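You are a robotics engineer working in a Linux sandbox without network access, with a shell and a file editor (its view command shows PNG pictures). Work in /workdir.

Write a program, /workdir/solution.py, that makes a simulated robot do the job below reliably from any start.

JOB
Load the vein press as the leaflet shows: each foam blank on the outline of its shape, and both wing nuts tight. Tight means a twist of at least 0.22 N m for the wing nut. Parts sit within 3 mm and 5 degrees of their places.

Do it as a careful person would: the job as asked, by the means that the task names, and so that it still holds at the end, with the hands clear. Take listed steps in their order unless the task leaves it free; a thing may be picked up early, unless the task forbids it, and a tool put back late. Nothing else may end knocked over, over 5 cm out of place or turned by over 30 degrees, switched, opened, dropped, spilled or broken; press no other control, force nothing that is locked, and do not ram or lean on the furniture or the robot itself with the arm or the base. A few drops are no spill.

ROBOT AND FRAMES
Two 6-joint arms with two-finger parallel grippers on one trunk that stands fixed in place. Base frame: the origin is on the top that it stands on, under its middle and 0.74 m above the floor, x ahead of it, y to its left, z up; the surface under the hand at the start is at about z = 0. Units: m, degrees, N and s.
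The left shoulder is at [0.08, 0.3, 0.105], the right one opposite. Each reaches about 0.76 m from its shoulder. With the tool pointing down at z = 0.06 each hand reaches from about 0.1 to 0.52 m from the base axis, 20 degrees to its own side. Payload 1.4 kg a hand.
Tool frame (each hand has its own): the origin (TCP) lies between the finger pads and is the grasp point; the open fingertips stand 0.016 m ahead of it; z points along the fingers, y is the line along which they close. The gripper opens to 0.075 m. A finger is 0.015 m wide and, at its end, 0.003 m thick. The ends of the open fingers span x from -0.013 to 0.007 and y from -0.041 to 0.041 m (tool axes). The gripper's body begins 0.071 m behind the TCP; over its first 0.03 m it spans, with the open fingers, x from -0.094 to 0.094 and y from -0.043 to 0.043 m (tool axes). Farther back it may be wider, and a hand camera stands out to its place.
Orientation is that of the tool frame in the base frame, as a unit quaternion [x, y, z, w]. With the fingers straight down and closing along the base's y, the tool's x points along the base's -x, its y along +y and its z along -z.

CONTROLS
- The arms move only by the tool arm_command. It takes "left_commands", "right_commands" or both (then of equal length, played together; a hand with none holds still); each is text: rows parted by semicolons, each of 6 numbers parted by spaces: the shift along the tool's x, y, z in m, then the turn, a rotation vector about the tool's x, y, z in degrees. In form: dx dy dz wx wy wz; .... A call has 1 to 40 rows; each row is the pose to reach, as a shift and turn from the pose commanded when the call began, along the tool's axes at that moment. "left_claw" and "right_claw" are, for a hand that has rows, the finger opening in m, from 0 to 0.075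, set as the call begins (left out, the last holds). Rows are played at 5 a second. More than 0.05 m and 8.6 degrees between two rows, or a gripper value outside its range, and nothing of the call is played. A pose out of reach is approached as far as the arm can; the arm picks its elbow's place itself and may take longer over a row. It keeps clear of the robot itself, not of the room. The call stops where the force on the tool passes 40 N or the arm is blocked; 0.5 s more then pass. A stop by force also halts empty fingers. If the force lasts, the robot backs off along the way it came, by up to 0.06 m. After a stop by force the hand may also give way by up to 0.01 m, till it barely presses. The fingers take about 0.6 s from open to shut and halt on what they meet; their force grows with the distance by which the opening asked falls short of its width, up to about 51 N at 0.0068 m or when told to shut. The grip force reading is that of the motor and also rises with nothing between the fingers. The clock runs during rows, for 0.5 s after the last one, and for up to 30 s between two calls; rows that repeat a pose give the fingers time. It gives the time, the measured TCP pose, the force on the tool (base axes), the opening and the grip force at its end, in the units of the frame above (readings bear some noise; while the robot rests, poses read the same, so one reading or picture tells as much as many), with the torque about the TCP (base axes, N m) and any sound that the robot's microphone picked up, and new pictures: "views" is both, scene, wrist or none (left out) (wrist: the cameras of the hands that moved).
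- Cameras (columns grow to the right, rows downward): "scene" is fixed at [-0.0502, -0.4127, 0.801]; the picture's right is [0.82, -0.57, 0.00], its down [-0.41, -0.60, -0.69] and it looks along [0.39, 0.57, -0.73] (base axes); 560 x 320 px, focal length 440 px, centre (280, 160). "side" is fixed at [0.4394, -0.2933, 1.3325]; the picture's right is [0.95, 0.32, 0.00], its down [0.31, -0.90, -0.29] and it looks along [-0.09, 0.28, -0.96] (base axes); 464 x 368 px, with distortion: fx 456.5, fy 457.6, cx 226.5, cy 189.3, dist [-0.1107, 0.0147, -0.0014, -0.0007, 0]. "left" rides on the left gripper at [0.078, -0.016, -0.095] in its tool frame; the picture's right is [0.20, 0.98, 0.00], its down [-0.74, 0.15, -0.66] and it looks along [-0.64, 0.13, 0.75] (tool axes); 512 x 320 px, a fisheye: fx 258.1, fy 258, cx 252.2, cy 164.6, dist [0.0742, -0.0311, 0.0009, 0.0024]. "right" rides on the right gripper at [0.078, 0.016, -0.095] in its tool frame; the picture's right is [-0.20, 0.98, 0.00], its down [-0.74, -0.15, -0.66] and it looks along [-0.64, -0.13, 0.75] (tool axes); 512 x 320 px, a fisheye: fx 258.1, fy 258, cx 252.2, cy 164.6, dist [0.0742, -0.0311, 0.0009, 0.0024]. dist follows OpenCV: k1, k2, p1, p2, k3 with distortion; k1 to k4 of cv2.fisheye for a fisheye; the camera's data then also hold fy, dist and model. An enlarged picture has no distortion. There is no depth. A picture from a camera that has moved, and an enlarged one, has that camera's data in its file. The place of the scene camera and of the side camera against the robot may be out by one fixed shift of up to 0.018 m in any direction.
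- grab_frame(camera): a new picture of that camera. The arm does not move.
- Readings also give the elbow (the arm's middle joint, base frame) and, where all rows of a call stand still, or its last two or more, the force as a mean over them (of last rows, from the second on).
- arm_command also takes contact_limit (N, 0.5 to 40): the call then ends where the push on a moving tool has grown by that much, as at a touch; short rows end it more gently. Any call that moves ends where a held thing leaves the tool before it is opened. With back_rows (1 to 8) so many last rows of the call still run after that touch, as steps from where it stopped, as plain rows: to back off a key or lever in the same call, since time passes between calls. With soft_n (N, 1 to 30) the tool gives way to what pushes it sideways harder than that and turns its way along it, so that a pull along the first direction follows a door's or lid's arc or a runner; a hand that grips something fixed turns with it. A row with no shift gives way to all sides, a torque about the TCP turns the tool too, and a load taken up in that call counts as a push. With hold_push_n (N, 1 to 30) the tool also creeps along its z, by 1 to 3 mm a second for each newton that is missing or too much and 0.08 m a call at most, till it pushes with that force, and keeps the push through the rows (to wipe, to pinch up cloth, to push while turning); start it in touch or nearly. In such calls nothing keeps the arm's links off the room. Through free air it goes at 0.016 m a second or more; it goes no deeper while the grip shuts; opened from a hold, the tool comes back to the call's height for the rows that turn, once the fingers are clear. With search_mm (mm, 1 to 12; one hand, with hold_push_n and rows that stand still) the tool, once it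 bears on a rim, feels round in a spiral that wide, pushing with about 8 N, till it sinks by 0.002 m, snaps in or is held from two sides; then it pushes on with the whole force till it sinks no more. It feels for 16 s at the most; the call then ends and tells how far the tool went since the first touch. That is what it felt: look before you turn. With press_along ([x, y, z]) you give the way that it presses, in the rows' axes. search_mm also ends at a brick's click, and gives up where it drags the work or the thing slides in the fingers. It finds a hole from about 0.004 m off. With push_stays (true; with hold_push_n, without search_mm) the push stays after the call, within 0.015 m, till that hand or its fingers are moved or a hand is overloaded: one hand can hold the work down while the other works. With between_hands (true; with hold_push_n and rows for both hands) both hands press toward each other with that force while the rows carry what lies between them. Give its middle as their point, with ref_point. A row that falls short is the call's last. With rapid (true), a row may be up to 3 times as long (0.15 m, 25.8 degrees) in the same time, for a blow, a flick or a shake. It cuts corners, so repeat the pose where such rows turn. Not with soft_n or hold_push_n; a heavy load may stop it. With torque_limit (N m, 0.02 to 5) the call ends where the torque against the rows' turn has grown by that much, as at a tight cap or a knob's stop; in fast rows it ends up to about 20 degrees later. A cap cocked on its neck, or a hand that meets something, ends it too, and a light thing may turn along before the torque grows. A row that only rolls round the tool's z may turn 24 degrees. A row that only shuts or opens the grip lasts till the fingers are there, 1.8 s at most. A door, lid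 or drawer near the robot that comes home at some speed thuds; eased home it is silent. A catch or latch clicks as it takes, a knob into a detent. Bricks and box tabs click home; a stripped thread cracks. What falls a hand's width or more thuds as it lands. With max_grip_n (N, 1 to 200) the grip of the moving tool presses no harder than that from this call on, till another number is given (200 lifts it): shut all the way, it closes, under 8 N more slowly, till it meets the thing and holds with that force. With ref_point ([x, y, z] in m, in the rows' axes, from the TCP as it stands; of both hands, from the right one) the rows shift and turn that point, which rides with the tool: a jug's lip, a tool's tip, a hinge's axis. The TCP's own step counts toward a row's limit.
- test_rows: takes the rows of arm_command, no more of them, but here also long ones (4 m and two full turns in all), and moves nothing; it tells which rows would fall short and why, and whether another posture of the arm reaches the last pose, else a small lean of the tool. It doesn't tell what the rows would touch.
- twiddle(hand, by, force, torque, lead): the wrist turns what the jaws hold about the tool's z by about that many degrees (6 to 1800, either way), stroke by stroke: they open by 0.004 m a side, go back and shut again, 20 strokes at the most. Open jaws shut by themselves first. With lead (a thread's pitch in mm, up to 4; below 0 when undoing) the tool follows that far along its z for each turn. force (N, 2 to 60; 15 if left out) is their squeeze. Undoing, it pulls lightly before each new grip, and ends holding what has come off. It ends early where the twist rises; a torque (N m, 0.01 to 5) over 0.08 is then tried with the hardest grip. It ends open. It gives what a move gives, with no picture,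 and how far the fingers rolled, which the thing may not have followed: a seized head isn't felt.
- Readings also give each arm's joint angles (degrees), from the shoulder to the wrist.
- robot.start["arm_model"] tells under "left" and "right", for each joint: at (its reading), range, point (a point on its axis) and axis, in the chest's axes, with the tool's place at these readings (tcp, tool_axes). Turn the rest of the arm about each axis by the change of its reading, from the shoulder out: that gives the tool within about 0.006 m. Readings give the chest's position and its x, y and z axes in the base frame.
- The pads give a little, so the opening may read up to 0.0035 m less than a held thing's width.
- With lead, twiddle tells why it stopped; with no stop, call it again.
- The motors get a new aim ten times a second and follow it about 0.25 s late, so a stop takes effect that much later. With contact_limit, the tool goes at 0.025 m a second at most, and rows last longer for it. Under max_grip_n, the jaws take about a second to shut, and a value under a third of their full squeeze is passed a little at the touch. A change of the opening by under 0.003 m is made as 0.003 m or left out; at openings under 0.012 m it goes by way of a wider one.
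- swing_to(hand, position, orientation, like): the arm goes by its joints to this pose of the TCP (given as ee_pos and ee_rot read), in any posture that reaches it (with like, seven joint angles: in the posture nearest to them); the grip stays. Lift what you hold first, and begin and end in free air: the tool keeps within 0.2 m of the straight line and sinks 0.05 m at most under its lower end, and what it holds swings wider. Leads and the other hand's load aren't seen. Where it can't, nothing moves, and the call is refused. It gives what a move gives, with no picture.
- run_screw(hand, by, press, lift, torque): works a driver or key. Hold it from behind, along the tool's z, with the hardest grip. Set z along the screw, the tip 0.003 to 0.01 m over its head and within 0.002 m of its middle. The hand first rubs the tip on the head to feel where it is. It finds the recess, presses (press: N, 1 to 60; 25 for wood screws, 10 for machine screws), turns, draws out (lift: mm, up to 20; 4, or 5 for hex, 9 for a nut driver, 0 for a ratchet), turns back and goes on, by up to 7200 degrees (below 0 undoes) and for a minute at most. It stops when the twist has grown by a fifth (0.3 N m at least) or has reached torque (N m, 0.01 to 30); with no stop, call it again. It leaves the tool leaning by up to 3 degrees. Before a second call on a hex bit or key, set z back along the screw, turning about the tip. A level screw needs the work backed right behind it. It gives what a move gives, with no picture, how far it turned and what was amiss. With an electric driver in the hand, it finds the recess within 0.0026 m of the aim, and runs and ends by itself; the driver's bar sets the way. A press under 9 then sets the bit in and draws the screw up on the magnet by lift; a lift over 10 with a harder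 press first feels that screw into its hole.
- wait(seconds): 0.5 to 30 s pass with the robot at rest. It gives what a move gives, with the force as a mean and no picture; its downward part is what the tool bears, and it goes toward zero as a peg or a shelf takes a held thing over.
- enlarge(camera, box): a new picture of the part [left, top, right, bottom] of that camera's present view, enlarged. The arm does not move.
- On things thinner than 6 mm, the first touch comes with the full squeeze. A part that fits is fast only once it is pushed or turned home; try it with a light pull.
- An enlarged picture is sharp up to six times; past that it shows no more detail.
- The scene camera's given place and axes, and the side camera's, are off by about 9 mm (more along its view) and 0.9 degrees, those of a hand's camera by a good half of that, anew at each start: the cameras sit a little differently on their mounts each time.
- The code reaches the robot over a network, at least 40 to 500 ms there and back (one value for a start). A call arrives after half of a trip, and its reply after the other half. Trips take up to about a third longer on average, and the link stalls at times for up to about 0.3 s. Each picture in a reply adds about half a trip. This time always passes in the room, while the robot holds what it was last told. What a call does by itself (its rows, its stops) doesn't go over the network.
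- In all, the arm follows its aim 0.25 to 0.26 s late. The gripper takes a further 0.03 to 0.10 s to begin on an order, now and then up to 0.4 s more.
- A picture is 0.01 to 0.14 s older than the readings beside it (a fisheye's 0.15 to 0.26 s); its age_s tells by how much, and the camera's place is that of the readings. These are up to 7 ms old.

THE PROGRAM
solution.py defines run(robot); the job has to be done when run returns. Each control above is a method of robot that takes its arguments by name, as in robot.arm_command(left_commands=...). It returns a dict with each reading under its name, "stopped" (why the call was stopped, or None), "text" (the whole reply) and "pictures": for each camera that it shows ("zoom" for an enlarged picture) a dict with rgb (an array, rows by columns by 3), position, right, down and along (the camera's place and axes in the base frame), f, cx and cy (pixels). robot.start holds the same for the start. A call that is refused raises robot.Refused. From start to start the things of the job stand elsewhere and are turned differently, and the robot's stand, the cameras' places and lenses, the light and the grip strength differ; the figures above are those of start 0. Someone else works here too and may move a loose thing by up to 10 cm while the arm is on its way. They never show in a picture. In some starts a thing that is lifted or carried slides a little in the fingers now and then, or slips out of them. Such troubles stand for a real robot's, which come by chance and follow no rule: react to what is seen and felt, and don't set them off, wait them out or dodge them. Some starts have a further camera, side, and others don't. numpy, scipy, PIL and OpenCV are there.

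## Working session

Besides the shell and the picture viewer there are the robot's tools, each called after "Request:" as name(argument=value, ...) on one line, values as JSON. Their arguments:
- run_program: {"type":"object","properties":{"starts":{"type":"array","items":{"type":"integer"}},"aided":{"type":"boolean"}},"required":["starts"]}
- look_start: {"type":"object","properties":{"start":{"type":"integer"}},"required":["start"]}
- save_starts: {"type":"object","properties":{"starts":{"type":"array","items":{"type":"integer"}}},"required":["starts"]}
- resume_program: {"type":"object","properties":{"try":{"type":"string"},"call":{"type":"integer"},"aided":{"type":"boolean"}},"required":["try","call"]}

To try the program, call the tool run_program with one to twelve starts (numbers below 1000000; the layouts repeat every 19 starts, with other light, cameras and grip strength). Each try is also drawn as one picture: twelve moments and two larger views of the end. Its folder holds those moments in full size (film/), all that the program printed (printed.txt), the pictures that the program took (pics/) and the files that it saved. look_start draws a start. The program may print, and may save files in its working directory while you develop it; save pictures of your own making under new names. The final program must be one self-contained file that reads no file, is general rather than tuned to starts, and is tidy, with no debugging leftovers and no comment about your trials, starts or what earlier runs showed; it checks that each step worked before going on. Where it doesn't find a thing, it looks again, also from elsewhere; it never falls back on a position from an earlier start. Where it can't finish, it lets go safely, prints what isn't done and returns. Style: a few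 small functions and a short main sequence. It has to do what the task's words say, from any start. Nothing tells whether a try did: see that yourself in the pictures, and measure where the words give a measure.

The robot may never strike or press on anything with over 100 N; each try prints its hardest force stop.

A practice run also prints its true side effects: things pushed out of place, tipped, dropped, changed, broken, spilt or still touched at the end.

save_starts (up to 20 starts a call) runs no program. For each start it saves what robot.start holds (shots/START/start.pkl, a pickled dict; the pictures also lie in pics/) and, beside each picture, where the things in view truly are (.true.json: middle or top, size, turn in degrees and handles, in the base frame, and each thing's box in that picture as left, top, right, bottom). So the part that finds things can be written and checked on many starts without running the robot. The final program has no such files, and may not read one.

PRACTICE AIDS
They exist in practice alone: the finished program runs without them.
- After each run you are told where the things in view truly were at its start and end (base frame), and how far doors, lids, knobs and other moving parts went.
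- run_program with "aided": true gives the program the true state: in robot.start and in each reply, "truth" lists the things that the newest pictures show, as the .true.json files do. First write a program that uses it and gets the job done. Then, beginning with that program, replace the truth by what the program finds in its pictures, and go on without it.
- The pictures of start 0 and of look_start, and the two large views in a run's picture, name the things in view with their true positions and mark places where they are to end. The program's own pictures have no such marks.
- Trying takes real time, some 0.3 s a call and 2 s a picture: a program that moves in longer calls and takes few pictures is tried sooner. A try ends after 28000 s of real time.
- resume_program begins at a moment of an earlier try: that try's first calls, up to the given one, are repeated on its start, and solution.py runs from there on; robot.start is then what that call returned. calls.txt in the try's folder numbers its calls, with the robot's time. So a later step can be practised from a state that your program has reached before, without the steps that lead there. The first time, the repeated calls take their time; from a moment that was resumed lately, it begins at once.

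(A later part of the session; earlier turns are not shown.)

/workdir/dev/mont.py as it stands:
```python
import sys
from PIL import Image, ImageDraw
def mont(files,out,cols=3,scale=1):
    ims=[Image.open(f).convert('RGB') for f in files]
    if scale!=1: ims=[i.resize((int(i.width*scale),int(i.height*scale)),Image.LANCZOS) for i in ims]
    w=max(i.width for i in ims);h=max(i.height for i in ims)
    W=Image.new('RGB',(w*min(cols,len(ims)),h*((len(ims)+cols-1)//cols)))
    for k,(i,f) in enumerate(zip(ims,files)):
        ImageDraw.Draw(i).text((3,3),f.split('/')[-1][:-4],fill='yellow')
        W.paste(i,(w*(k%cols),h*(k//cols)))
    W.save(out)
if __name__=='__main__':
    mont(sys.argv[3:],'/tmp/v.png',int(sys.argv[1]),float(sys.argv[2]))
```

Request:
run_program(starts=[20,22,23,24,25,26], aided=true)

```text
start 20: the program ran to its end; ended at 1833 s after 956 calls; force stops 0; side effects: none; picture: runs/040_start20/film.png
truly, at the start (base frame, m): press base middle [0.33, 0.1, 0.056], turned -90.0 degrees; teal mould middle [0.355, 0.315, 0.016], turned -90.0 degrees; foam leaf blank middle [0.363, -0.071, 0.019], turned -90.0 degrees; cream mould middle [0.45, 0.315, 0.016], turned -90.0 degrees; foam petal blank middle [0.275, -0.07, 0.019], turned -90.0 degrees; blue mould middle [0.196, 0.202, 0.015], turned 113.0 degrees; clamp bar middle [0.455, 0.1, 0.016], turned -90.0 degrees; thick washer middle [0.462, -0.068, 0.014], turned 139.0 degrees; thick washer middle [0.397, 0.154, 0.014], turned 14.0 degrees; wing nut middle [0.438, -0.212, 0.018], turned -106.0 degrees; wing nut middle [0.209, -0.064, 0.018], turned -64.0 degrees; red plug middle [0.376, -0.409, 0.007], turned -90.0 degrees; red plug middle [0.376, -0.481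, 0.007], turned -90.0 degrees; press work board middle [0.35, 0.1, 0.009], turned -90.0 degrees; red lead middle [0.267, -0.445, 0.003]; vein press leaflet middle [0.621, 0.13, 0.133], turned -91.0 degrees
truly, at the end (base frame, m): press base middle [0.33, 0.1, 0.056], turned -91.0 degrees; teal mould middle [0.33, 0.101, 0.03], turned -90.0 degrees; foam leaf blank middle [0.328, 0.1, 0.038], turned -91.0 degrees; cream mould middle [0.33, 0.1, 0.047], turned -91.0 degrees; foam petal blank middle [0.332, 0.1, 0.055], turned -90.0 degrees; blue mould middle [0.33, 0.101, 0.063], turned -90.0 degrees; clamp bar middle [0.33, 0.101, 0.077], turned -91.0 degrees; thick washer middle [0.329, 0.031, 0.089], turned 69.0 degrees; thick washer middle [0.33, 0.171, 0.088], turned -80.0 degrees; wing nut middle [0.331, 0.17, 0.105], turned -46.0 degrees; wing nut middle [0.33, 0.03, 0.106], turned 6.0 degrees; red lead middle [0.267, -0.445, 0.003]; red plug middle [0.376, -0.409, 0.007], turned -90.0 degrees; red plug middle [0.376, -0.481, 0.007], turned -90.0 degrees; white plug middle [0.376, -0.558, 0.007], turned -90.0 degrees; press work board middle [0.35, 0.1, 0.009], turned -90.0 degrees
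The press is loaded and both wing nuts are tight.

start 22: the program ran to its end; ended at 1309 s after 648 calls; force stops 0; side effects: none; picture: runs/040_start22/film.png
truly, at the start (base frame, m): press base middle [0.287, 0.142, 0.056], turned 96.0 degrees; teal mould middle [0.305, 0.365, 0.016], turned -90.0 degrees; foam leaf blank middle [0.313, -0.021, 0.019], turned -90.0 degrees; cream mould middle [0.4, 0.365, 0.016], turned -90.0 degrees; foam petal blank middle [0.225, -0.02, 0.019], turned -90.0 degrees; blue mould middle [0.21, 0.414, 0.016], turned -74.0 degrees; clamp bar middle [0.405, 0.15, 0.016], turned -90.0 degrees; thick washer middle [0.38, -0.027, 0.014], turned -10.0 degrees; thick washer middle [0.364, 0.035, 0.014], turned -16.0 degrees; wing nut middle [0.139, -0.014, 0.008], turned 13.0 degrees; wing nut middle [0.313, -0.132, 0.018], turned 171.0 degrees; red plug middle [0.326, -0.359, 0.007], turned -90.0 degrees; press work board middle [0.3, 0.15, 0.009], turned -90.0 degrees; vein press leaflet middle [0.563, 0.119, 0.133], turned -90.0 degrees; red plug middle [0.326, -0.431, 0.007], turned -90.0 degrees; red lead middle [0.217, -0.395, 0.003]
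truly, at the end (base frame, m): press base middle [0.287, 0.142, 0.056], turned 96.0 degrees; teal mould middle [0.287, 0.142, 0.03], turned 96.0 degrees; foam leaf blank middle [0.288, 0.143, 0.039], turned 96.0 degrees; cream mould middle [0.286, 0.142, 0.047], turned 96.0 degrees; foam petal blank middle [0.287, 0.142, 0.055], turned 96.0 degrees; blue mould middle [0.288, 0.142, 0.064], turned 96.0 degrees; clamp bar middle [0.287, 0.141, 0.078], turned -85.0 degrees; thick washer middle [0.28, 0.212, 0.089], turned 77.0 degrees; thick washer middle [0.295, 0.072, 0.089], turned -175.0 degrees; wing nut middle [0.139, -0.014, 0.008], turned 12.0 degrees; wing nut middle [0.294, 0.072, 0.106], turned -61.0 degrees; red lead middle [0.217, -0.395, 0.003]; red plug middle [0.326, -0.359, 0.007], turned -90.0 degrees; red plug middle [0.326, -0.431, 0.007], turned -90.0 degrees; press work board middle [0.3, 0.15, 0.009], turned -90.0 degrees; white plug middle [0.326, -0.508, 0.007], turned -90.0 degrees
CRASH RuntimeError: too many troubles

start 23: the program ran to its end; ended at 2500 s after 1165 calls; force stops 0; side effects: none; picture: runs/040_start23/film.png
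truly, at the start (base frame, m): press base middle [0.33, 0.2, 0.056], turned -90.0 degrees; teal mould middle [0.355, 0.415, 0.016], turned -90.0 degrees; foam leaf blank middle [0.363, 0.029, 0.019], turned -90.0 degrees; cream mould middle [0.45, 0.415, 0.016], turned -90.0 degrees; foam petal blank middle [0.275, 0.03, 0.019], turned -90.0 degrees; blue mould middle [0.248, 0.447, 0.016], turned 83.0 degrees; clamp bar middle [0.429, 0.217, 0.016], turned -70.0 degrees; thick washer middle [0.475, 0.066, 0.014], turned 60.0 degrees; thick washer middle [0.45, -0.015, 0.014], turned 90.0 degrees; wing nut middle [0.439, -0.091, 0.018], turned -150.0 degrees; wing nut middle [0.207, 0.174, 0.018], turned -135.0 degrees; red plug middle [0.376, -0.309, 0.007], turned -90.0 degrees; red plug middle [0.376, -0.381, 0.007], turned -90.0 degrees; press work board middle [0.35, 0.2, 0.009], turned -90.0 degrees; red lead middle [0.267, -0.345, 0.003]; white plug middle [0.376, -0.458, 0.007], turned -90.0 degrees
truly, at the end (base frame, m): press base middle [0.33, 0.2, 0.056], turned -91.0 degrees; teal mould middle [0.331, 0.2, 0.03], turned -91.0 degrees; foam leaf blank middle [0.329, 0.199, 0.038], turned -90.0 degrees; cream mould middle [0.33, 0.199, 0.047], turned -91.0 degrees; foam petal blank middle [0.33, 0.199, 0.055], turned -90.0 degrees; blue mould middle [0.33, 0.2, 0.063], turned -91.0 degrees; clamp bar middle [0.331, 0.2, 0.077], turned -91.0 degrees; thick washer middle [0.331, 0.27, 0.089], turned 44.0 degrees; thick washer middle [0.33, 0.13, 0.088], turned 21.0 degrees; wing nut middle [0.33, 0.27, 0.106], turned -27.0 degrees; wing nut middle [0.329, 0.13, 0.105], turned 95.0 degrees; red lead middle [0.267, -0.345, 0.003]; red plug middle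 [0.376, -0.381, 0.007], turned -90.0 degrees; red plug middle [0.376, -0.309, 0.007], turned -90.0 degrees; white plug middle [0.376, -0.458, 0.007], turned -90.0 degrees; press work board middle [0.35, 0.2, 0.009], turned -90.0 degrees
The press is loaded and both wing nuts are tight.

start 24: the program ran to its end; ended at 2243 s after 1048 calls; force stops 0; side effects: none; picture: runs/040_start24/film.png
truly, at the start (base frame, m): press base middle [0.33, 0.1, 0.056], turned -90.0 degrees; teal mould middle [0.355, 0.315, 0.016], turned -90.0 degrees; foam leaf blank middle [0.363, -0.071, 0.019], turned -90.0 degrees; cream mould middle [0.45, 0.315, 0.016], turned -90.0 degrees; foam petal blank middle [0.275, -0.07, 0.019], turned -90.0 degrees; blue mould middle [0.212, 0.188, 0.016], turned -105.0 degrees; clamp bar middle [0.455, 0.1, 0.016], turned -90.0 degrees; thick washer middle [0.411, 0.032, 0.014], turned -105.0 degrees; thick washer middle [0.471, -0.026, 0.014], turned 174.0 degrees; wing nut middle [0.433, -0.227, 0.008], turned 137.0 degrees; wing nut middle [0.191, -0.121, 0.008], turned 53.0 degrees; red plug middle [0.376, -0.409, 0.007], turned -90.0 degrees; red plug middle [0.376, -0.481, 0.007], turned -90.0 degrees; press work board middle [0.35, 0.1, 0.009], turned -90.0 degrees; red lead middle [0.267, -0.445, 0.003]; vein press leaflet middle [0.608, 0.102, 0.133], turned -91.0 degrees
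truly, at the end (base frame, m): press base middle [0.331, 0.101, 0.056], turned -91.0 degrees; teal mould middle [0.33, 0.1, 0.03], turned -91.0 degrees; foam leaf blank middle [0.329, 0.098, 0.038], turned -90.0 degrees; cream mould middle [0.331, 0.1, 0.047], turned -91.0 degrees; foam petal blank middle [0.332, 0.1, 0.055], turned -91.0 degrees; blue mould middle [0.331, 0.101, 0.063], turned -91.0 degrees; clamp bar middle [0.331, 0.1, 0.077], turned 89.0 degrees; thick washer middle [0.332, 0.171, 0.089], turned 160.0 degrees; thick washer middle [0.331, 0.03, 0.088], turned 79.0 degrees; wing nut middle [0.33, 0.031, 0.105], turned -151.0 degrees; wing nut middle [0.332, 0.171, 0.106], turned -169.0 degrees; red lead middle [0.267, -0.445, 0.003]; red plug middle [0.376, -0.409, 0.007], turned -90.0 degrees; red plug middle [0.376, -0.481, 0.007], turned -90.0 degrees; white plug middle [0.376, -0.558, 0.007], turned -90.0 degrees; press work board middle [0.351, 0.1, 0.009], turned -90.0 degrees
The press is loaded and both wing nuts are tight.

start 25: the program ran to its end; ended at 206 s after 164 calls; force stops 0; side effects: none; picture: runs/040_start25/film.png
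truly, at the start (base frame, m): press base middle [0.28, 0.2, 0.056], turned -90.0 degrees; teal mould middle [0.305, 0.415, 0.016], turned -90.0 degrees; foam leaf blank middle [0.313, 0.029, 0.019], turned -90.0 degrees; cream mould middle [0.4, 0.415, 0.016], turned -90.0 degrees; foam petal blank middle [0.225, 0.03, 0.019], turned -90.0 degrees; blue mould middle [0.163, 0.475, 0.016], turned -170.0 degrees; clamp bar middle [0.375, 0.231, 0.016], turned -90.0 degrees; thick washer middle [0.42, 0.26, 0.014], turned 117.0 degrees; thick washer middle [0.424, 0.158, 0.014], turned -61.0 degrees; wing nut middle [0.154, 0.123, 0.018], turned 40.0 degrees; wing nut middle [0.163, 0.189, 0.018], turned 88.0 degrees; red plug middle [0.326, -0.309, 0.007], turned -90.0 degrees; vein press leaflet middle [0.557, 0.226, 0.133], turned -89.0 degrees; press work board middle [0.3, 0.2, 0.009], turned -90.0 degrees; red plug middle [0.326, -0.381, 0.007], turned -90.0 degrees; red lead middle [0.217, -0.345, 0.003]
truly, at the end (base frame, m): press base middle [0.28, 0.2, 0.056], turned -90.0 degrees; teal mould middle [0.345, 0.413, 0.016], turned -90.0 degrees; foam leaf blank middle [0.313, 0.029, 0.019], turned -90.0 degrees; cream mould middle [0.401, 0.415, 0.016], turned -90.0 degrees; foam petal blank middle [0.225, 0.03, 0.019], turned -90.0 degrees; blue mould middle [0.163, 0.475, 0.016], turned -170.0 degrees; clamp bar middle [0.375, 0.231, 0.016], turned -90.0 degrees; thick washer middle [0.42, 0.26, 0.014], turned 117.0 degrees; thick washer middle [0.424, 0.158, 0.014], turned -61.0 degrees; wing nut middle [0.137, 0.135, 0.012], turned 85.0 degrees; wing nut middle [0.163, 0.192, 0.017], turned 88.0 degrees; red plug middle [0.326, -0.381, 0.007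], turned -90.0 degrees; red lead middle [0.217, -0.345, 0.003]; red plug middle [0.326, -0.309, 0.007], turned -90.0 degrees; white plug middle [0.326, -0.458, 0.007], turned -90.0 degrees; press work board middle [0.3, 0.2, 0.009], turned -90.0 degrees
CRASH RuntimeError: too many troubles

start 26: the program ran to its end; ended at 1541 s after 748 calls; force stops 0; side effects: none; picture: runs/040_start26/film.png
truly, at the start (base frame, m): press base middle [0.28, 0.15, 0.056], turned -90.0 degrees; teal mould middle [0.305, 0.365, 0.016], turned -90.0 degrees; foam leaf blank middle [0.313, -0.021, 0.019], turned -90.0 degrees; cream mould middle [0.4, 0.365, 0.016], turned -90.0 degrees; foam petal blank middle [0.225, -0.02, 0.019], turned -90.0 degrees; blue mould middle [0.172, 0.175, 0.016], turned 76.0 degrees; clamp bar middle [0.37, 0.17, 0.016], turned -90.0 degrees; thick washer middle [0.428, 0.106, 0.014], turned -95.0 degrees; thick washer middle [0.4, 0.035, 0.014], turned -66.0 degrees; wing nut middle [0.389, -0.188, 0.012], turned 180.0 degrees; wing nut middle [0.373, -0.123, 0.018], turned 156.0 degrees; red plug middle [0.326, -0.359, 0.007], turned -90.0 degrees; vein press leaflet middle [0.567, 0.191, 0.133], turned -90.0 degrees; press work board middle [0.3, 0.15, 0.009], turned -90.0 degrees; red plug middle [0.326, -0.431, 0.007], turned -90.0 degrees; red lead middle [0.217, -0.395, 0.003]
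truly, at the end (base frame, m): press base middle [0.28, 0.15, 0.056], turned -90.0 degrees; teal mould middle [0.279, 0.15, 0.03], turned -90.0 degrees; foam leaf blank middle [0.278, 0.148, 0.039], turned -90.0 degrees; cream mould middle [0.279, 0.15, 0.047], turned -90.0 degrees; foam petal blank middle [0.28, 0.148, 0.055], turned -90.0 degrees; blue mould middle [0.28, 0.151, 0.064], turned -90.0 degrees; clamp bar middle [0.281, 0.151, 0.078], turned -90.0 degrees; thick washer middle [0.281, 0.221, 0.089], turned -125.0 degrees; thick washer middle [0.281, 0.081, 0.089], turned -88.0 degrees; wing nut middle [0.28, 0.22, 0.106], turned -101.0 degrees; wing nut middle [0.182, 0.08, 0.021], turned 17.0 degrees; press work board middle [0.3, 0.15, 0.009], turned -90.0 degrees; red lead middle [0.217, -0.395, 0.003]; red plug middle [0.326, -0.359, 0.007], turned -90.0 degrees; red plug middle [0.326, -0.431, 0.007], turned -90.0 degrees; white plug middle [0.326, -0.508, 0.007], turned -90.0 degrees
CRASH RuntimeError: too many troubles
```

```bash
cd /workdir; dev/sum.sh 040 | cut -c1-700 | head -c 7000
```

```text
=== 040_start20 The press is loaded and both wing nuts are tight.
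 teal:l leaf:l [-0.1 -0.3  0.  -0.5  0.   0.9] cream:l~~ petal:l [ 0.  -0.  -0.   0.2  1.4  0. ] blue:l
  !!(234) the blue mould does not go down
 clamp:l
  !!(309) the clamp bar does not go down

  !!(328) the clamp bar does not show in the fingers

  !!(347) the clamp bar does not show in the fingers
 clamp:l washer:r~ washer:l wing:r> wing:l <#600 wing nut [330. 170. 113.] -> [330. 170. 109.] -119.0 0> <#647 wing nut [330. 170. 109.] -> [330. 170. 105.] 114.0 0> wing:r> wing:r> wing:l <#789 wing nut [330. 30. 113.] -> [330. 30. 109.] -121.0 0> tight@84.6(0.5) {871 arm_command stopped in row 7 (left hand): the torque grew by the} {882 arm_command stopped in row 3 (left hand): the torque grew by the} tight@85.2(0.51) tight@84.9(0.51)
END calls 956 t 1833.2 real 1716
=== 040_start22 CRASH RuntimeError: too many troubles
 teal:l leaf:l
  !!(88) out of reach
 leaf:r [-0.1  0.   0.2  1.4  0.8  0.7] cream:l petal:l {245 arm_command stopped in row 4 (left hand): the held thing left th} blue:l clamp:l washer:l washer:l wing:l> wing:l <#524 wing nut [294. 72. 113.] -> [294. 72. 109.] 40.0 0> wing:l>
  !!(559) no room for the hand
 wing:l>
  !!(568) no room for the hand
 wing:l>
  !!(576) no room for the hand

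  !!(584) no way to take the wing nut
 wing:l>
  !!(592) no room for the hand
 wing:l>
  !!(600) no room for the hand

  !!(608) no way to take the wing nut
 wing:l>
  !!(616) no room for the hand
 wing:l>
  !!(624) no room for the hand
 wing:l>
  !!(632) no room for the hand
 wing:l>
  !!(640) no room for the hand

  !!(648) no way to take the wing nut

Traceback (most recent call last):
  File "/workdir/src/j_job.py", line 251, in bring
    hold, goal = plan(scene, part, goals)
                 ~~~~^^^^^^^^^^^^^^^^^^^^
  File "/workdir/src/i_hold.py", line 156, in plan
    raise Trouble("no way to take the " + part.name)
harness.Trouble: no way to take the wing nut

During handling of the above exception, another exception occurred:

Traceback (most recent call last):
  File "/workdir/dev/harness.py", line 115, in full
    try: main(R)
         ~~~~^^^
  File "/workdir/src/l_main.py", line 73, in run
    clamp(scene)
    ~~~~~^^^^^^^
  File "/workdir/src/l_main.py", line 47, in clamp
    bring(scene, nut, on_posts(scene, 92.3, free_posts(scene, scene.nuts), range(0, 360, 10)))
    ~~~~~^^^^^^^^^^^^^^^^^^^^^^^^^^^^^^^^^^^^^^^^^^^^^^^^^^^^^^^^^^^^^^^^^^^^^^^^^^^^^^^^^^^^^
  File "/workdir/src/j_job.py", line 262, in bring
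    recover(scene, trouble)
    ~~~~~~~^^^^^^^^^^^^^^^^
  File "/workdir/src/j_job.py", line 231, in recover
    say("TROUBLE", trouble)
    ~~~^^^^^^^^^^^^^^^^^^^^
  File "/workdir/dev/harness.py", line 12, in say
    if NT[0]>12: raise RuntimeError('too many troubles')
                 ^^^^^^^^^^^^^^^^^^^^^^^^^^^^^^^^^^^^^^^
RuntimeError: too many troubles

END calls 648 t 1308.3 real 1132
=== 040_start23 The press is loaded and both wing nuts are tight.
 teal:l leaf:l {96 arm_command stopped in row 12 (left hand): the held thing left th}
  !!(96) stopped in row 12 (left hand): the held thing left the tool; the commanded pose is now the measured one

  !!(105) the leaf blank is not in the hand
 leaf:l [ 0.  -0.5  0.2  0.3  0.2  0.8] cream:l petal:l [-0.   0.4  0.4  0.5 -0.2  1.1] blue:l clamp:l
  !!(310) the clamp bar does not go down

  !!(332) the clamp bar does not show in the fingers

  !!(359) the clamp bar does not go down
 clamp:l~~~~~~~~~~~~~~~
  !!(431) the clamp bar does not find the posts
 washer:l <#482 thick washer [475. 66. 14.] -> [448. 161. 14.] 56.0 0>
  !!(484) the washer is not where it was
 washer:l washer:l~ wing:r>
  !!(564) out of reach
 wing:r>
  !!(573) out of reach
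 wing:r>
  !!(581) out of reach
 wing:r> wing:r>
  !!(622) out of reach
 wing:l> {644 arm_command stopped in row 4 (left hand): the held thing left th}
  !!(644) stopped in row 4 (left hand): the held thing left the tool; the commanded pose is now the measured one
 wing:l <#735 wing nut [330. 270. 113.] -> [330. 270. 109.] -100.0 0> wing:l> wing:r> wing:l <#901 wing nut [330. 130. 113.] -> [330. 130. 109.] -121.0 0> <#1001 wing nut [330. 130. 109.] -> [330. 130. 105.] -55.0 0> tight@84.3(0.53) tight@84.9(0.57) tight@84.4(0.57)
END calls 1165 t 2499.7 real 2204
=== 040_start24 The press is loaded and both wing nuts are tight.
 teal:l leaf:l [ 0.  -0.2 -0.1  0.8  1.1  1.3] cream:l petal:l {181 arm_command stopped in row 3 (left hand): the held thing left th} blue:l
  !!(259) the blue mould does not go down
 clamp:l washer:l washer:l wing:r> wing:r> wing:l
  !!(477) the wing nut does not show in the fingers
 <#539 wing nut [330. 170. 113.] -> [330. 170. 109.] 62.0 0> wing:r> wing:l> wing:l <#703 wing nut [330. 30. 113.] -> [330. 30. 109.] 44.0 0> <#758 wing nut [330. 30. 109.] -> [330. 30. 105.] 136.0 0> tight@84.6(0.64) tight@83.9(0.58) <#1028 cream mould [330. 99. 50.] -> [331. 100. 46.] -91.0 0>
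  !!(1025) the fingers have missed the wing nut
 tight@84.4(0.57)
END calls 1048 t 2243.0 real 2105
=== 040_start25 CRASH RuntimeError: too many troubles

  !!(27) no way to take the teal mould

  !!(32) the teal mould is not where it was
 teal:l <#57 wing nut [154. 123. 18.] -> [137. 135. 12.] 85.0 0>
  !!(56) the fingers do not get round the teal mould
 <#65 teal mould [335. 412. 16.] -> [345. 413. 16.] -90.0 0>
  !!(74) no way to take the teal mould

  !!(84) no way to take the teal mould

  !!(94) no way to take the teal mould

  !!(104) no way to take the teal mould

  !!(114) no way to take the teal mould

  !!(124) no way to take the teal mould

  !!(134) no way to take the teal mould

  !!(144) no way to take the teal mould

  !!(154) no way to take the teal mould

  !!(164) no way to take the teal mould

Traceback (most recent call last):
  File "/workdir/src/j_job.py", line 251, in bring
    hold, goal = plan(scene, part, goals)
                 ~~~~^^^^^^^^^^^^^^^^^^^^
  File "/workdir/src/i_hold.py", line 156, in plan
    raise Trouble("no way to take the " + part.name)
harness.Trouble: no way to take the teal mould

During handling of the above exception, another exception occurred:

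Traceback (most recent call last):
  File "/workdir/dev/harness.py", line 115, in full
    try: main(R)
         ~~~~^^^
  File "/workdir/src/l_main.py", line 72, in run
    stack(scene)
    ~~~~~^^^^^^^
  File "/workdir/src/l_main.py", line 34, in stack
    bring(scene, scene.teal, on_posts(scene, 14))
    ~~~~~^^^^^^^^^^^^^^^^^^^^^^^^^^^^^^^^^^^^^^^^
  File "/workdir/src/j_job.py", line 262, in bring
    recover(scene, trouble)
    ~~~~~~~^^^^^^^^^^^^^^^^
  File "/workdir/src/j_job.py", line 231, in recover
    say("TROUBLE", trouble)
    ~~~^^^^^^^^^^^^^^^^^^^^
  File "/workdir/dev/harness.py", line 12, in say
    if NT[0]>12: raise RuntimeError('too many troubles')
                 ^^^^^^^^^^^^^^^^^^^^^^^^^^^^^^^^^^^^^^^
RuntimeError: too many troubles

END calls 164 t 205.1 real 296
=== 040_start26 CRASH Runtim
```

```bash
cd /workdir; sed -i "s/    elif tb: o.append('\\\\n'+l\[:150\])/    elif tb:\n        if 'Error' in l and 'too many' not in l: o.append('\\\\n'+l[:150])/" dev/sum.sh; dev/sum.sh 040_start26 | cut -c1-400 | grep -v '^$' | head -c 3000; echo; grep -v "settle" runs/040_start25/log.txt | head -75 | cut -c1-170
```

```text
=== 040_start26 CRASH RuntimeError: too many troubles
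 teal:l leaf:l [ 0.1 -0.4 -0.4  1.   0.1  0.7] cream:l petal:l [-0.  -0.1  0.2  0.9  0.6  0.1] blue:l clamp:l
  !!(285) the clamp bar does not go down
  !!(309) the clamp bar does not show in the fingers
  !!(333) the clamp bar does not go down
 clamp:l~ washer:l washer:l~~~~~~~~~~~~~~~
  !!(473) the washer does not find the posts
 wing:r> wing:l <#614 wing nut [280. 220. 113.] -> [280. 220. 109.] -110.0 0> wing:l>
  !!(684) no way to take the wing nut
  !!(692) no way to take the wing nut
  !!(700) no way to take the wing nut
  !!(708) no way to take the wing nut
  !!(716) no way to take the wing nut
  !!(724) no way to take the wing nut
  !!(732) no way to take the wing nut
  !!(740) no way to take the wing nut
  !!(748) no way to take the wing nut
END calls 748 t 1539.8 real 1313

   #27 l wide press base q0.99 moved [ 0.  -0.3  0.1  4.2  4.6 -4.1] err [0. 0. 0. 0.]
   #27 r wide board q1.00 moved [ -1.7  -1.1  -2.4  -6.2   9.3 -17.6] err [ 4.3 -9.1 -4.5 -3.1]
   #27 r wide board q1.00 moved [-0.3 -0.1  0.2 -1.4 -1.4  4.5] err [12.3 -4.2 -4.5 -2.8]
   #27 r wide board q0.86 moved [ 0.4 -0.1 -0.2  2.7  6.5  2.4] err [14.8 -2.1 -4.5 -3.1]
   #27 l wide board q0.93 moved [ -0.6   3.8   3.1  -7.7 -20.2  -8.9] err [ -3.7   2.3 -12.6  -0.8]
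   #27 l wide board q0.94 moved [-6.4 -3.4 -0.3  4.6  0.7 -0. ] err [ -1.3  -1.6 -12.7  -0.8]
   #27 r wide teal mould q0.98 moved [ 0.2  0.5 -0.1 -3.3 -0.2  5.7] err [23.3  2.5 -9.  -3. ]
   #27 l wide teal mould q0.99 moved [ -0.7  -0.7   1.2   5.3 -10.6  -4.7] err [17.5  0.5 -9.  -2.2]
   #27 r wide blue mould q0.95 moved [-0.4  0.  -0.1  0.1 -5.9 -3.6] err [21.7  8.9 -1.8 -2.3]
   #27 l wide blue mould q1.00 moved [-0.9 -1.4 -2.4  8.   5.6  8.7] err [19.5  1.8  5.2 -4.2]
   #27 r wide cream mould q1.00 moved [ 0.4  0.5  0.  -2.8  0.4  6.9] err [18.6 -8.2 -9.  -2.3]
   #27 l wide cream mould q1.00 moved [-1.4 -0.1 -0.   0.   0.3 -6.5] err [22.6 -9.2 -9.1 -2.6]
   #27 l wide cream mould q1.00 moved [-1.   0.1  0.6 -2.9 -2.  -3.9] err [ 26.8 -11.   -9.1  -2.9]
   #27 r wide clamp bar q1.00 moved [ 0.3  0.6 -0.  -0.7  0.4  4.9] err [ 14.1 -10.9  -9.   -3. ]
   #27 r wide leaf blank q1.00 moved [ 1.1  1.3 -0.3 -0.3  0.2 10.6] err [ -5.1  -6.6 -17.4  -3. ]
   #27 r wide leaf blank q1.00 moved [ 0.9  0.6 -0.1 -0.2  8.8  7. ] err [ -1.   -6.2 -17.3  -2.9]
   #27 l wide leaf blank q1.00 moved [ 0.8 -0.6 -0.3  2.   2.7  4.5] err [ -0.5  -6.3 -17.2  -3.1]
   #27 l wide leaf blank q1.00 moved [ 0.6 -0.2  0.3 -0.7  4.5  3. ] err [ -0.3  -5.9 -17.1  -3.2]
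   #27 r wide petal blank q1.00 moved [-0.  -0.6  0.1  0.2  0.1 -5.4] err [ 1.   5.5 -0.6 -3.1]
   #27 r wide petal blank q1.00 moved [-0.1 -0.8 -0.3  5.6  2.7 -3.8] err [ 2.9  4.3 -0.6 -3.3]
   #27 l wide petal blank q1.00 moved [-0.3  0.2 -0.6  6.  -3.5 -3. ] err [ 1.7  0.4 -0.8 -3.3]
   #27 l wide petal blank q1.00 moved [-0.4 -0.4 -0.1  3.4 -2.7  2.6] err [ 2.9 -0.9 -0.8 -3.3]
   #27 l wide washer q1.00 moved [ 0.   0.3 -1.  -2.3 -2.9 -1.7] err [ 12.4 -11.2  -9.6  57.1]
   #27 l wide washer q0.98 moved [-0.1  0.2 -0.  -1.2 -3.8 -1.3] err [17.8 -9.7 -9.6 53.8]
   #27 l wide washer q1.00 moved [ 0.   0.3 -0.2 -4.1 -1.9 -1.3] err [ 15.9 -10.8  -9.6  53.7]
   #27 l wide wing nut q0.90 moved [-0.1 -0.6  0.5 -4.5  2.2  0.8] err [ 8.   0.5 -0.6 -1.9]
   #27 l wide wing nut q0.88 moved [ 0.6  0.3 -1.8 -3.1  1.8 -2.4] err [11.3  1.3 -0.8 -2.7]
offsets [array([-0.8,  3.6, -2.8,  0.5, -1. , -1.1]), array([ 0.1,  1.2, -1.5, -0.9, -1.3, -0.7])]
   board (array([301., 202.,  -4.]), -89, 0.0, array([ 9.6, -6.2, -8.5, -2.9]))
   press base (array([277., 201.,   9.]), -89, 0.6, array([0., 0., 0., 0.]))
   teal mould (array([304., 421.,   0.]), -89, 1.1, array([ 7.5,  4.1, -9. , -0.1]))
   blue mould (array([160., 476.,  11.]), -170, 0.5, array([ 6.6,  2.5,  3.2, -1.3]))
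   cream mould (array([403., 420.,  -0.]), -89, 1.3, array([11.5,  1.2, -9.5, -0.2]))
   clamp bar (array([380., 233.,  -0.]), -89, 0.0, array([ 8.7, -0.7, -9.5, -0.6]))
   leaf blank (array([318.,  32.,   1.]), -89, 0.0, array([  2.4,   0. , -17.3,  -0.5]))
   petal blank (array([232.,  32.,  17.]), -89, 0.0, array([ 6.6,  1.7, -0.9, -0.6]))
   washer (array([432., 163.,  -0.]), 0, 0.0, array([ 10.5,   0.6, -10.3,  59.4]))
   washer (array([425., 265.,  -0.]), -5, 0.0, array([  9.8,   1.2, -10.2,  56.4]))
   wing nut (array([151., 130.,  17.]), 42, 0.0, array([ 6.8, -0.1, -0.3,  0.8]))
   wing nut (array([154., 189.,  18.]), 90, 0.0, array([ 6.2,  1.3, -0.4,  0.4]))
== checkpoint survey call 27 t 42.9
TROUBLE no way to take the teal mould
== checkpoint trouble27 call 27 t 42.9
   #30 l wide teal mould q0.35 moved [-0. -0.  0.  0. -0.  0.] err [-22.5   7.1  -9.    0.9]
   #30 l wide board q1.00 moved [ 0.5 -0.5 -0.6 -3.4  3.   0. ] err [ 5.6  2.8 -9.  -0.3]
   #30 l wide blue mould q0.59 moved [-0. -0. -0. -0.  0. -0.] err [ 5.8  2.4  2.1 -1. ]
   #30 l wide cream mould q1.00 moved [-1.3 -0.3  0.3 -2.6  0.5 -4.2] err [12.2  2.5 -9.5 -0.3]
   #31 l zoom teal mould q0.31 moved [-0. -0. -0. -0.  0.  0.] err [-22.5   7.1  -9.    0.9]
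   #32 l zoom teal mould q0.06 moved [-0. -0. -0. -0.  0.  0.] err [-22.5   7.1  -9.    0.9]
TROUBLE the teal mould is not where it was
== checkpoint trouble32 call 32 t 74.8
   #34 l wide teal mould q0.87 moved [  -0.1  -10.6 -179.6   -0.1   -0.1   -4.1] err [ 11.   -0.8 -12.9   0. ]
   #37 l wide press base q0.78 moved [-0.2 -0.1 -0.1  0.8 11.5  0.2] err [-0. -0.  0.  0.]
   #38 l zoom teal mould q1.00 moved [-0.2  0.1  0.1 -0.3 -0.2  0.4] err [ 0.3  5.2 -7.7 -0. ]
   #39 l zoom teal mould q1.00 moved [-0.1 -0.3 -0.1  0.3 -0.1  0.9] err [-0.3  5.1 -7.5 -0.1]
   #43 l zoom teal mould q1.00 moved [-0.1 -0.   0.  -0.1 -0.1  0. ] err [-0.7  5.3 -7.3 -0. ]
   #44 l zoom teal mould q1.00 moved [-0.1  0.  -0.   0.1 -0.   0.2] err [-0.7  5.2 -7.2 -0. ]
plan teal mould left 1.0 [  0.  170.    0.   -0.6   0.   20. ] press base
   #46 l wide blue mould q1.00 moved [-0.1 -0.9  0.5  2.8 -3.2 -6.2] err [-5.9  7.2 -6.8 -0.4]
   #46 l wide clamp bar q0.97 moved [-0.2  0.  -0.1 -3.9  1.  -0.9] err [-1.1  5.8 -9.7 -0.6]
   #46 l wide washer q0.75 moved [ 0.1  0.1 -4.2 -2.8  3.  -0.6] err [ -2.6   6.9 -10.4  54.9]
   #46 l wide washer q0.60 moved [ 0.  0. -0. -0.  0. -0.] err [-1.5  4.2 -9.9 56.3]
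   #47 l zoom teal mould q1.00 moved [ 0.  -0.1  0.  -0.5  0.   0.2] err [-0.3  6.2 -8.1 -0.2]
   #48 l zoom teal mould q1.00 moved [-0.6 -0.1  0.   0.2 -0.1  0.2] err [-0.5  6.  -7.9 -0.1]
   #55 l zoom teal mould q1.00 moved [-0.1  0.1  0.4 -1.6 -0.8 -0.1] err [-0.5  6.2 -7.9 -0.1]
   #56 l zoom teal mould q1.00 moved [-0.4 -0.2  0.   0.1 -0.1  0.3] err [-0.4  6.3 -7.8 -0.1]
MOVED #57 wing nut [154. 123.  18.] -> [137. 135.  12.] 85.0 0
TROUBLE the fingers do not get round the teal mould
== checkpoint trouble63 call 63 t 130.6
MOVED #65 teal mould [335. 412.  16.] -> [345. 413.  16.] -90.0 0
   #67 l wide teal mould q1.00 moved [ 0.2 -0.1  1.1  1.7  8.1  0.1] err [-2.9  3.6 -8.6 -0. ]
   #67 l wide blue mould q0.56 moved [ 0. -0.  0. -0.  0. -0.] err [-5.3  5.8 -7.8 -0.4]
   #68 l zoom teal mould q0.98 moved [-0.  -0.2 -0.1 -0.5  0.1 -0.7] err [ 0.5  4.6 -9.2 -0.6]
   #69 l zoom teal mould q0.92 moved [ 0.3 -0.1 -0.1  0.2 -0.2  0.4] err [ 0.5  4.  -9.1 -0.9]
   #72 l wide wing nut q0.15 moved [ 0.  0.  0. -0.  0. -0.] err [-2.8  1.6 -0.5 -0.2]
```

```bash
cd /workdir; f() { awk -v a="$2" -v b="$3" '{ if (match($0,/#[ ]?[0-9]+/)) {n=substr($0,RSTART+1,RLENGTH-1)+0} if (n>=a && n<=b) print }' runs/$1/log.txt | grep -v "settle\|checkpoint" | cut -c1-150; }; declare -f f > dev/f.sh; f 040_start20 222 236; echo; f 040_start20 280 350
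```

```text
   #223 l zoom press base q1.00 moved [ 1.4  0.  -0.2  0.2  0.4 -0. ] err [0. 0. 0. 0.]
   #224 l zoom press base q0.86 moved [-0.   0.2  0.3  0.2  0.2  0.1] err [-0.  0.  0.  0.]
   #225 l zoom blue mould q1.00 moved [-0.   0.2 -0.  -0.3 -0.  -0.3] err [3.  0.5 1.  0.1]
   #226 l zoom blue mould q1.00 moved [ 0.1 -0.2  0.   0.3  0.1  0.3] err [3.1 0.3 1.3 0.1]
   #226 l zoom press base q0.77 moved [-0.1  0.2  0.1 -0.  -0.  -0. ] err [-0.  0. -0.  0.]
   #230 l zoom press base q1.00 moved [ 0.1 -0.  -0.1  0.3  0.2  0.1] err [0. 0. 0. 0.]
   #231 l zoom blue mould q1.00 moved [-0.   0.2 -0.  -0.3 -0.1 -0.3] err [ 2.3  1.  -0.4  0. ]
   #232 l zoom blue mould q1.00 moved [ 0.1 -0.2  0.1  0.3  0.1  0.4] err [ 2.3  0.8 -0.   0.1]
   #232 l zoom press base q1.00 moved [ 0.  -0.  -0.   0.1  0.   0. ] err [-0.  0.  0.  0.]
   #234 REPORT blue mould believed [ -0.3   1.  105.2   0.    0.1] true [  0.  -1. 105.   0.   1.]
down 38 [0. 0.] [ 0.3  0.1 -0.1 -0.1 -1.3 -1.4] [-1.9, -0.4, -2.2]
down 24 [0. 0. 0.] [ 0.   0.1 -0.2  0.6 -0.1 -0.8] [1.2, -0.1, -1.4]
down 10 [0. 0. 0.] [ 0.5  0.8  0.3  3.5 -0.1 -5.6] [-0.2, 1.5, 1.0]
down 10 [ 0.  0. -4.] [ 0.3  1.1  0.2  2.3  0.  -4.7] [-0.4, 2.0, 1.9]
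down 10 [ 0.  0. -8.] [ 0.5  1.3  0.3  1.5  0.1 -4. ] [-2.1, 3.6, 3.2]
TROUBLE the blue mould does not go down

   #285 l zoom clamp bar q0.73 moved [ 0.9 -0.5 -0.3 19.1  0.8  2.1] err [ -0.5 -18.6  -0.5  -0.5]
   #286 l zoom clamp bar q0.58 moved [ 0. -0.  0.  0. -0.  0.] err [ -0.5 -18.6  -0.5  -0.5]
   #290 l wide washer q0.12 moved [ 0.  0.  0. -0.  0. -0.] err [ -0.    0.5  -1.5 -10.2]
   #291 l zoom press base q0.75 moved [-0.  -0.1  0.1  0.3 -0.1 -0.1] err [0. 0. 0. 0.]
   #292 l zoom press base q0.77 moved [ 0.1 -0.  -0.1  0.  -0.  -0. ] err [0. 0. 0. 0.]
   #293 l zoom clamp bar q0.00 moved [-0. -0. -0.  0. -0.  0.] err [  0.4 -20.7  -0.3  -0.1]
   #293 l zoom press base q0.77 moved [-0.  -0.   0.   0.  -0.1 -0.1] err [-0.  0.  0.  0.]
   #294 l zoom clamp bar q0.57 moved [ 0. -0. -0. -0.  0. -0.] err [  0.4 -20.7  -0.2  -0.1]
   #294 l zoom press base q0.98 moved [ 0.1 -0.  -0.   0.   0.   0. ] err [-0.  0.  0.  0.]
   #299 l zoom press base q0.55 moved [-0.  0. -0. -0.  0. -0.] err [-0.  0.  0.  0.]
   #300 l zoom press base q1.00 moved [-0.1 -0.2 -0.4  1.7  1.  -0.1] err [ 0.  0. -0.  0.]
   #301 l zoom clamp bar q0.00 moved [-0.  0.  0.  0.  0. -0.] err [ -0.3 -18.6   0.3   0.5]
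   #301 l zoom press base q0.59 moved [ 0. -0.  0.  0.  0. -0.] err [ 0.  0. -0.  0.]
   #302 l zoom clamp bar q0.97 moved [-0.7 -0.3 -0.2 -9.5  2.2 -7. ] err [ 1.9 -9.  -6.7  0.3]
   #309 REPORT clamp bar believed [  0.2  -0.1 103.8  -0.1   0.1] true [ -9.  -2. 110.   0.   1.]
down 24 [0. 0.] [-0.5 -0.5  0.3 -1.5  2.1 -2.1] [-0.8, 0.1, -2.4]
down 10 [0. 0. 0.] [ -1.4  -1.    0.2  -3.1   0.4 -15.3] [0.5, 0.3, 6.4]
down 10 [ 0.  0. -4.] [ -1.8  -1.2   0.4  -2.9  -0.5 -15.2] [-0.5, 0.7, 7.4]
down 10 [ 0.  0. -8.] [ -2.1  -1.3   0.3  -2.4  -0.5 -15.2] [-1.1, 1.2, 9.7]
TROUBLE the clamp bar does not go down
   #315 l zoom clamp bar q0.88 moved [ 1.5  1.1  0.3 -8.3 -1.5  5. ] err [-1.  -1.2 -0.5  0.2]
   #316 l zoom clamp bar q0.84 moved [-1.2  0.3  0.  -0.2 -0.3 -0. ] err [-1.1 -1.1 -0.6  0.2]
   #320 l zoom press base q0.90 moved [ 0.  -0.   0.3  0.2 -0.2 -0.1] err [-0.  0.  0.  0.]
   #321 l zoom press base q0.85 moved [ 0.  -0.  -0.1  0.1 -0.1 -0. ] err [0. 0. 0. 0.]
   #322 l zoom clamp bar q0.86 moved [ 0.2 -1.3 -0.2  0.7  0.2  0.3] err [ 0.3 -1.4 -0.5 -0.4]
   #322 l zoom press base q0.74 moved [-0.  -0.1  0.   0.2 -0.1 -0.1] err [ 0.  0. -0.  0.]
   #323 l zoom clamp bar q0.90 moved [-0.4  1.   0.1 -0.3 -0.  -0.9] err [ 0.4 -1.2 -1.3 -0.3]
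   #323 l zoom press base q0.98 moved [ 0.  -0.  -0.   0.   0.   0.1] err [-0.  0. -0.  0.]
   #325 l zoom press base q0.92 moved [ 0.  -0.1 -0.1  0.5  0.2  0.3] err [ 0.  0. -0.  0.]
   #326 l zoom press base q1.00 moved [-0.3 -0.3  0.1  0.3 -0.   0.6] err [ 0.  0. -0.  0.]
   #327 l zoom clamp bar q0.66 moved [ -8.9  -4.2  -1.7   5.    4.1 -13.3] err [  5.3  -5.7 -14.4  -1.5]
   #327 l zoom press base q0.89 moved [-0.  -0.1  0.   0.2 -0.  -0.2] err [ 0. -0. -0.  0.]
   #328 l zoom clamp bar q0.49 moved [ 0. -0.  0.  0.  0. -0.] err [  5.3  -5.7 -14.2  -1.5]
TROUBLE the clamp bar does not show in the fingers
   #331 l zoom clamp bar q0.59 moved [-0. -0.  0. -0.  0. -0.] err [  5.4  -5.3 -14.2  -1.5]
   #332 l zoom clamp bar q0.48 moved [-0. -0.  0. -0.  0. -0.] err [  5.4  -5.3 -14.2  -1.5]
   #337 l wide wing nut q0.14 moved [-0.  0.  0.  0. -0.  0.] err [-0.7 -2.5 -0.8 -7.5]
   #338 l zoom press base q1.00 moved [-0.   0.   0.1 -0.1 -0.1  0.1] err [0. 0. 0. 0.]
   #339 l zoom press base q0.98 moved [-0. -0. -0.  0. -0.  0.] err [0. 0. 0. 0.]
   #340 l zoom clamp bar q1.00 moved [ 5.7  3.8  2.  -4.1 -7.  13.7] err [ 0.1 -1.2  0.5  0.2]
   #340 l zoom press base q0.96 moved [-0. -0. -0.  0.  0. -0.] err [0. 0. 0. 0.]
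   #341 l zoom clamp bar q0.89 moved [ 2.6  0.2 -0.2  0.1  0.5 -1.1] err [ 0.4 -1.3 -0.5  0.1]
   #341 l zoom press base q1.00 moved [ 0.1  0.  -0.  -0.   0.   0.1] err [0. 0. 0. 0.]
   #344 l zoom press base q0.85 moved [-0.  -0.2 -0.1  1.7 -0.8  0.4] err [0. 0. 0. 0.]
   #345 l zoom press base q1.00 moved [-0.1 -0.1  0.1  0.1  0.1  0.2] err [-0.  0. -0.  0.]
   #346 l zoom clamp bar q0.61 moved [ -6.1  -3.7  -1.4   4.5   3.9 -11.1] err [  4.3  -5.  -12.6  -1. ]
   #346 l zoom press base q0.89 moved [-0.  -0.1  0.   0.1 -0.  -0.1] err [ 0.  0. -0.  0.]
   #347 l zoom clamp bar q0.53 moved [-0. -0.  0.  0.  0.  0.] err [  4.3  -5.  -12.5  -1. ]
TROUBLE the clamp bar does not show in the fingers
   #350 l zoom clamp bar q0.71 moved [ 1.7  0.7  0.3 -0.5 -0.5  1. ] err [  3.8  -5.  -11.3  -0.9]
```

```bash
cd /workdir/dev; R=../runs/040_start20/ov; python3 mont.py 4 0.7 $R/0{223,224,225,226,230,231}.jpg $R/0{285,286,293,322,327,328}.jpg
```

```text
(no output)
```

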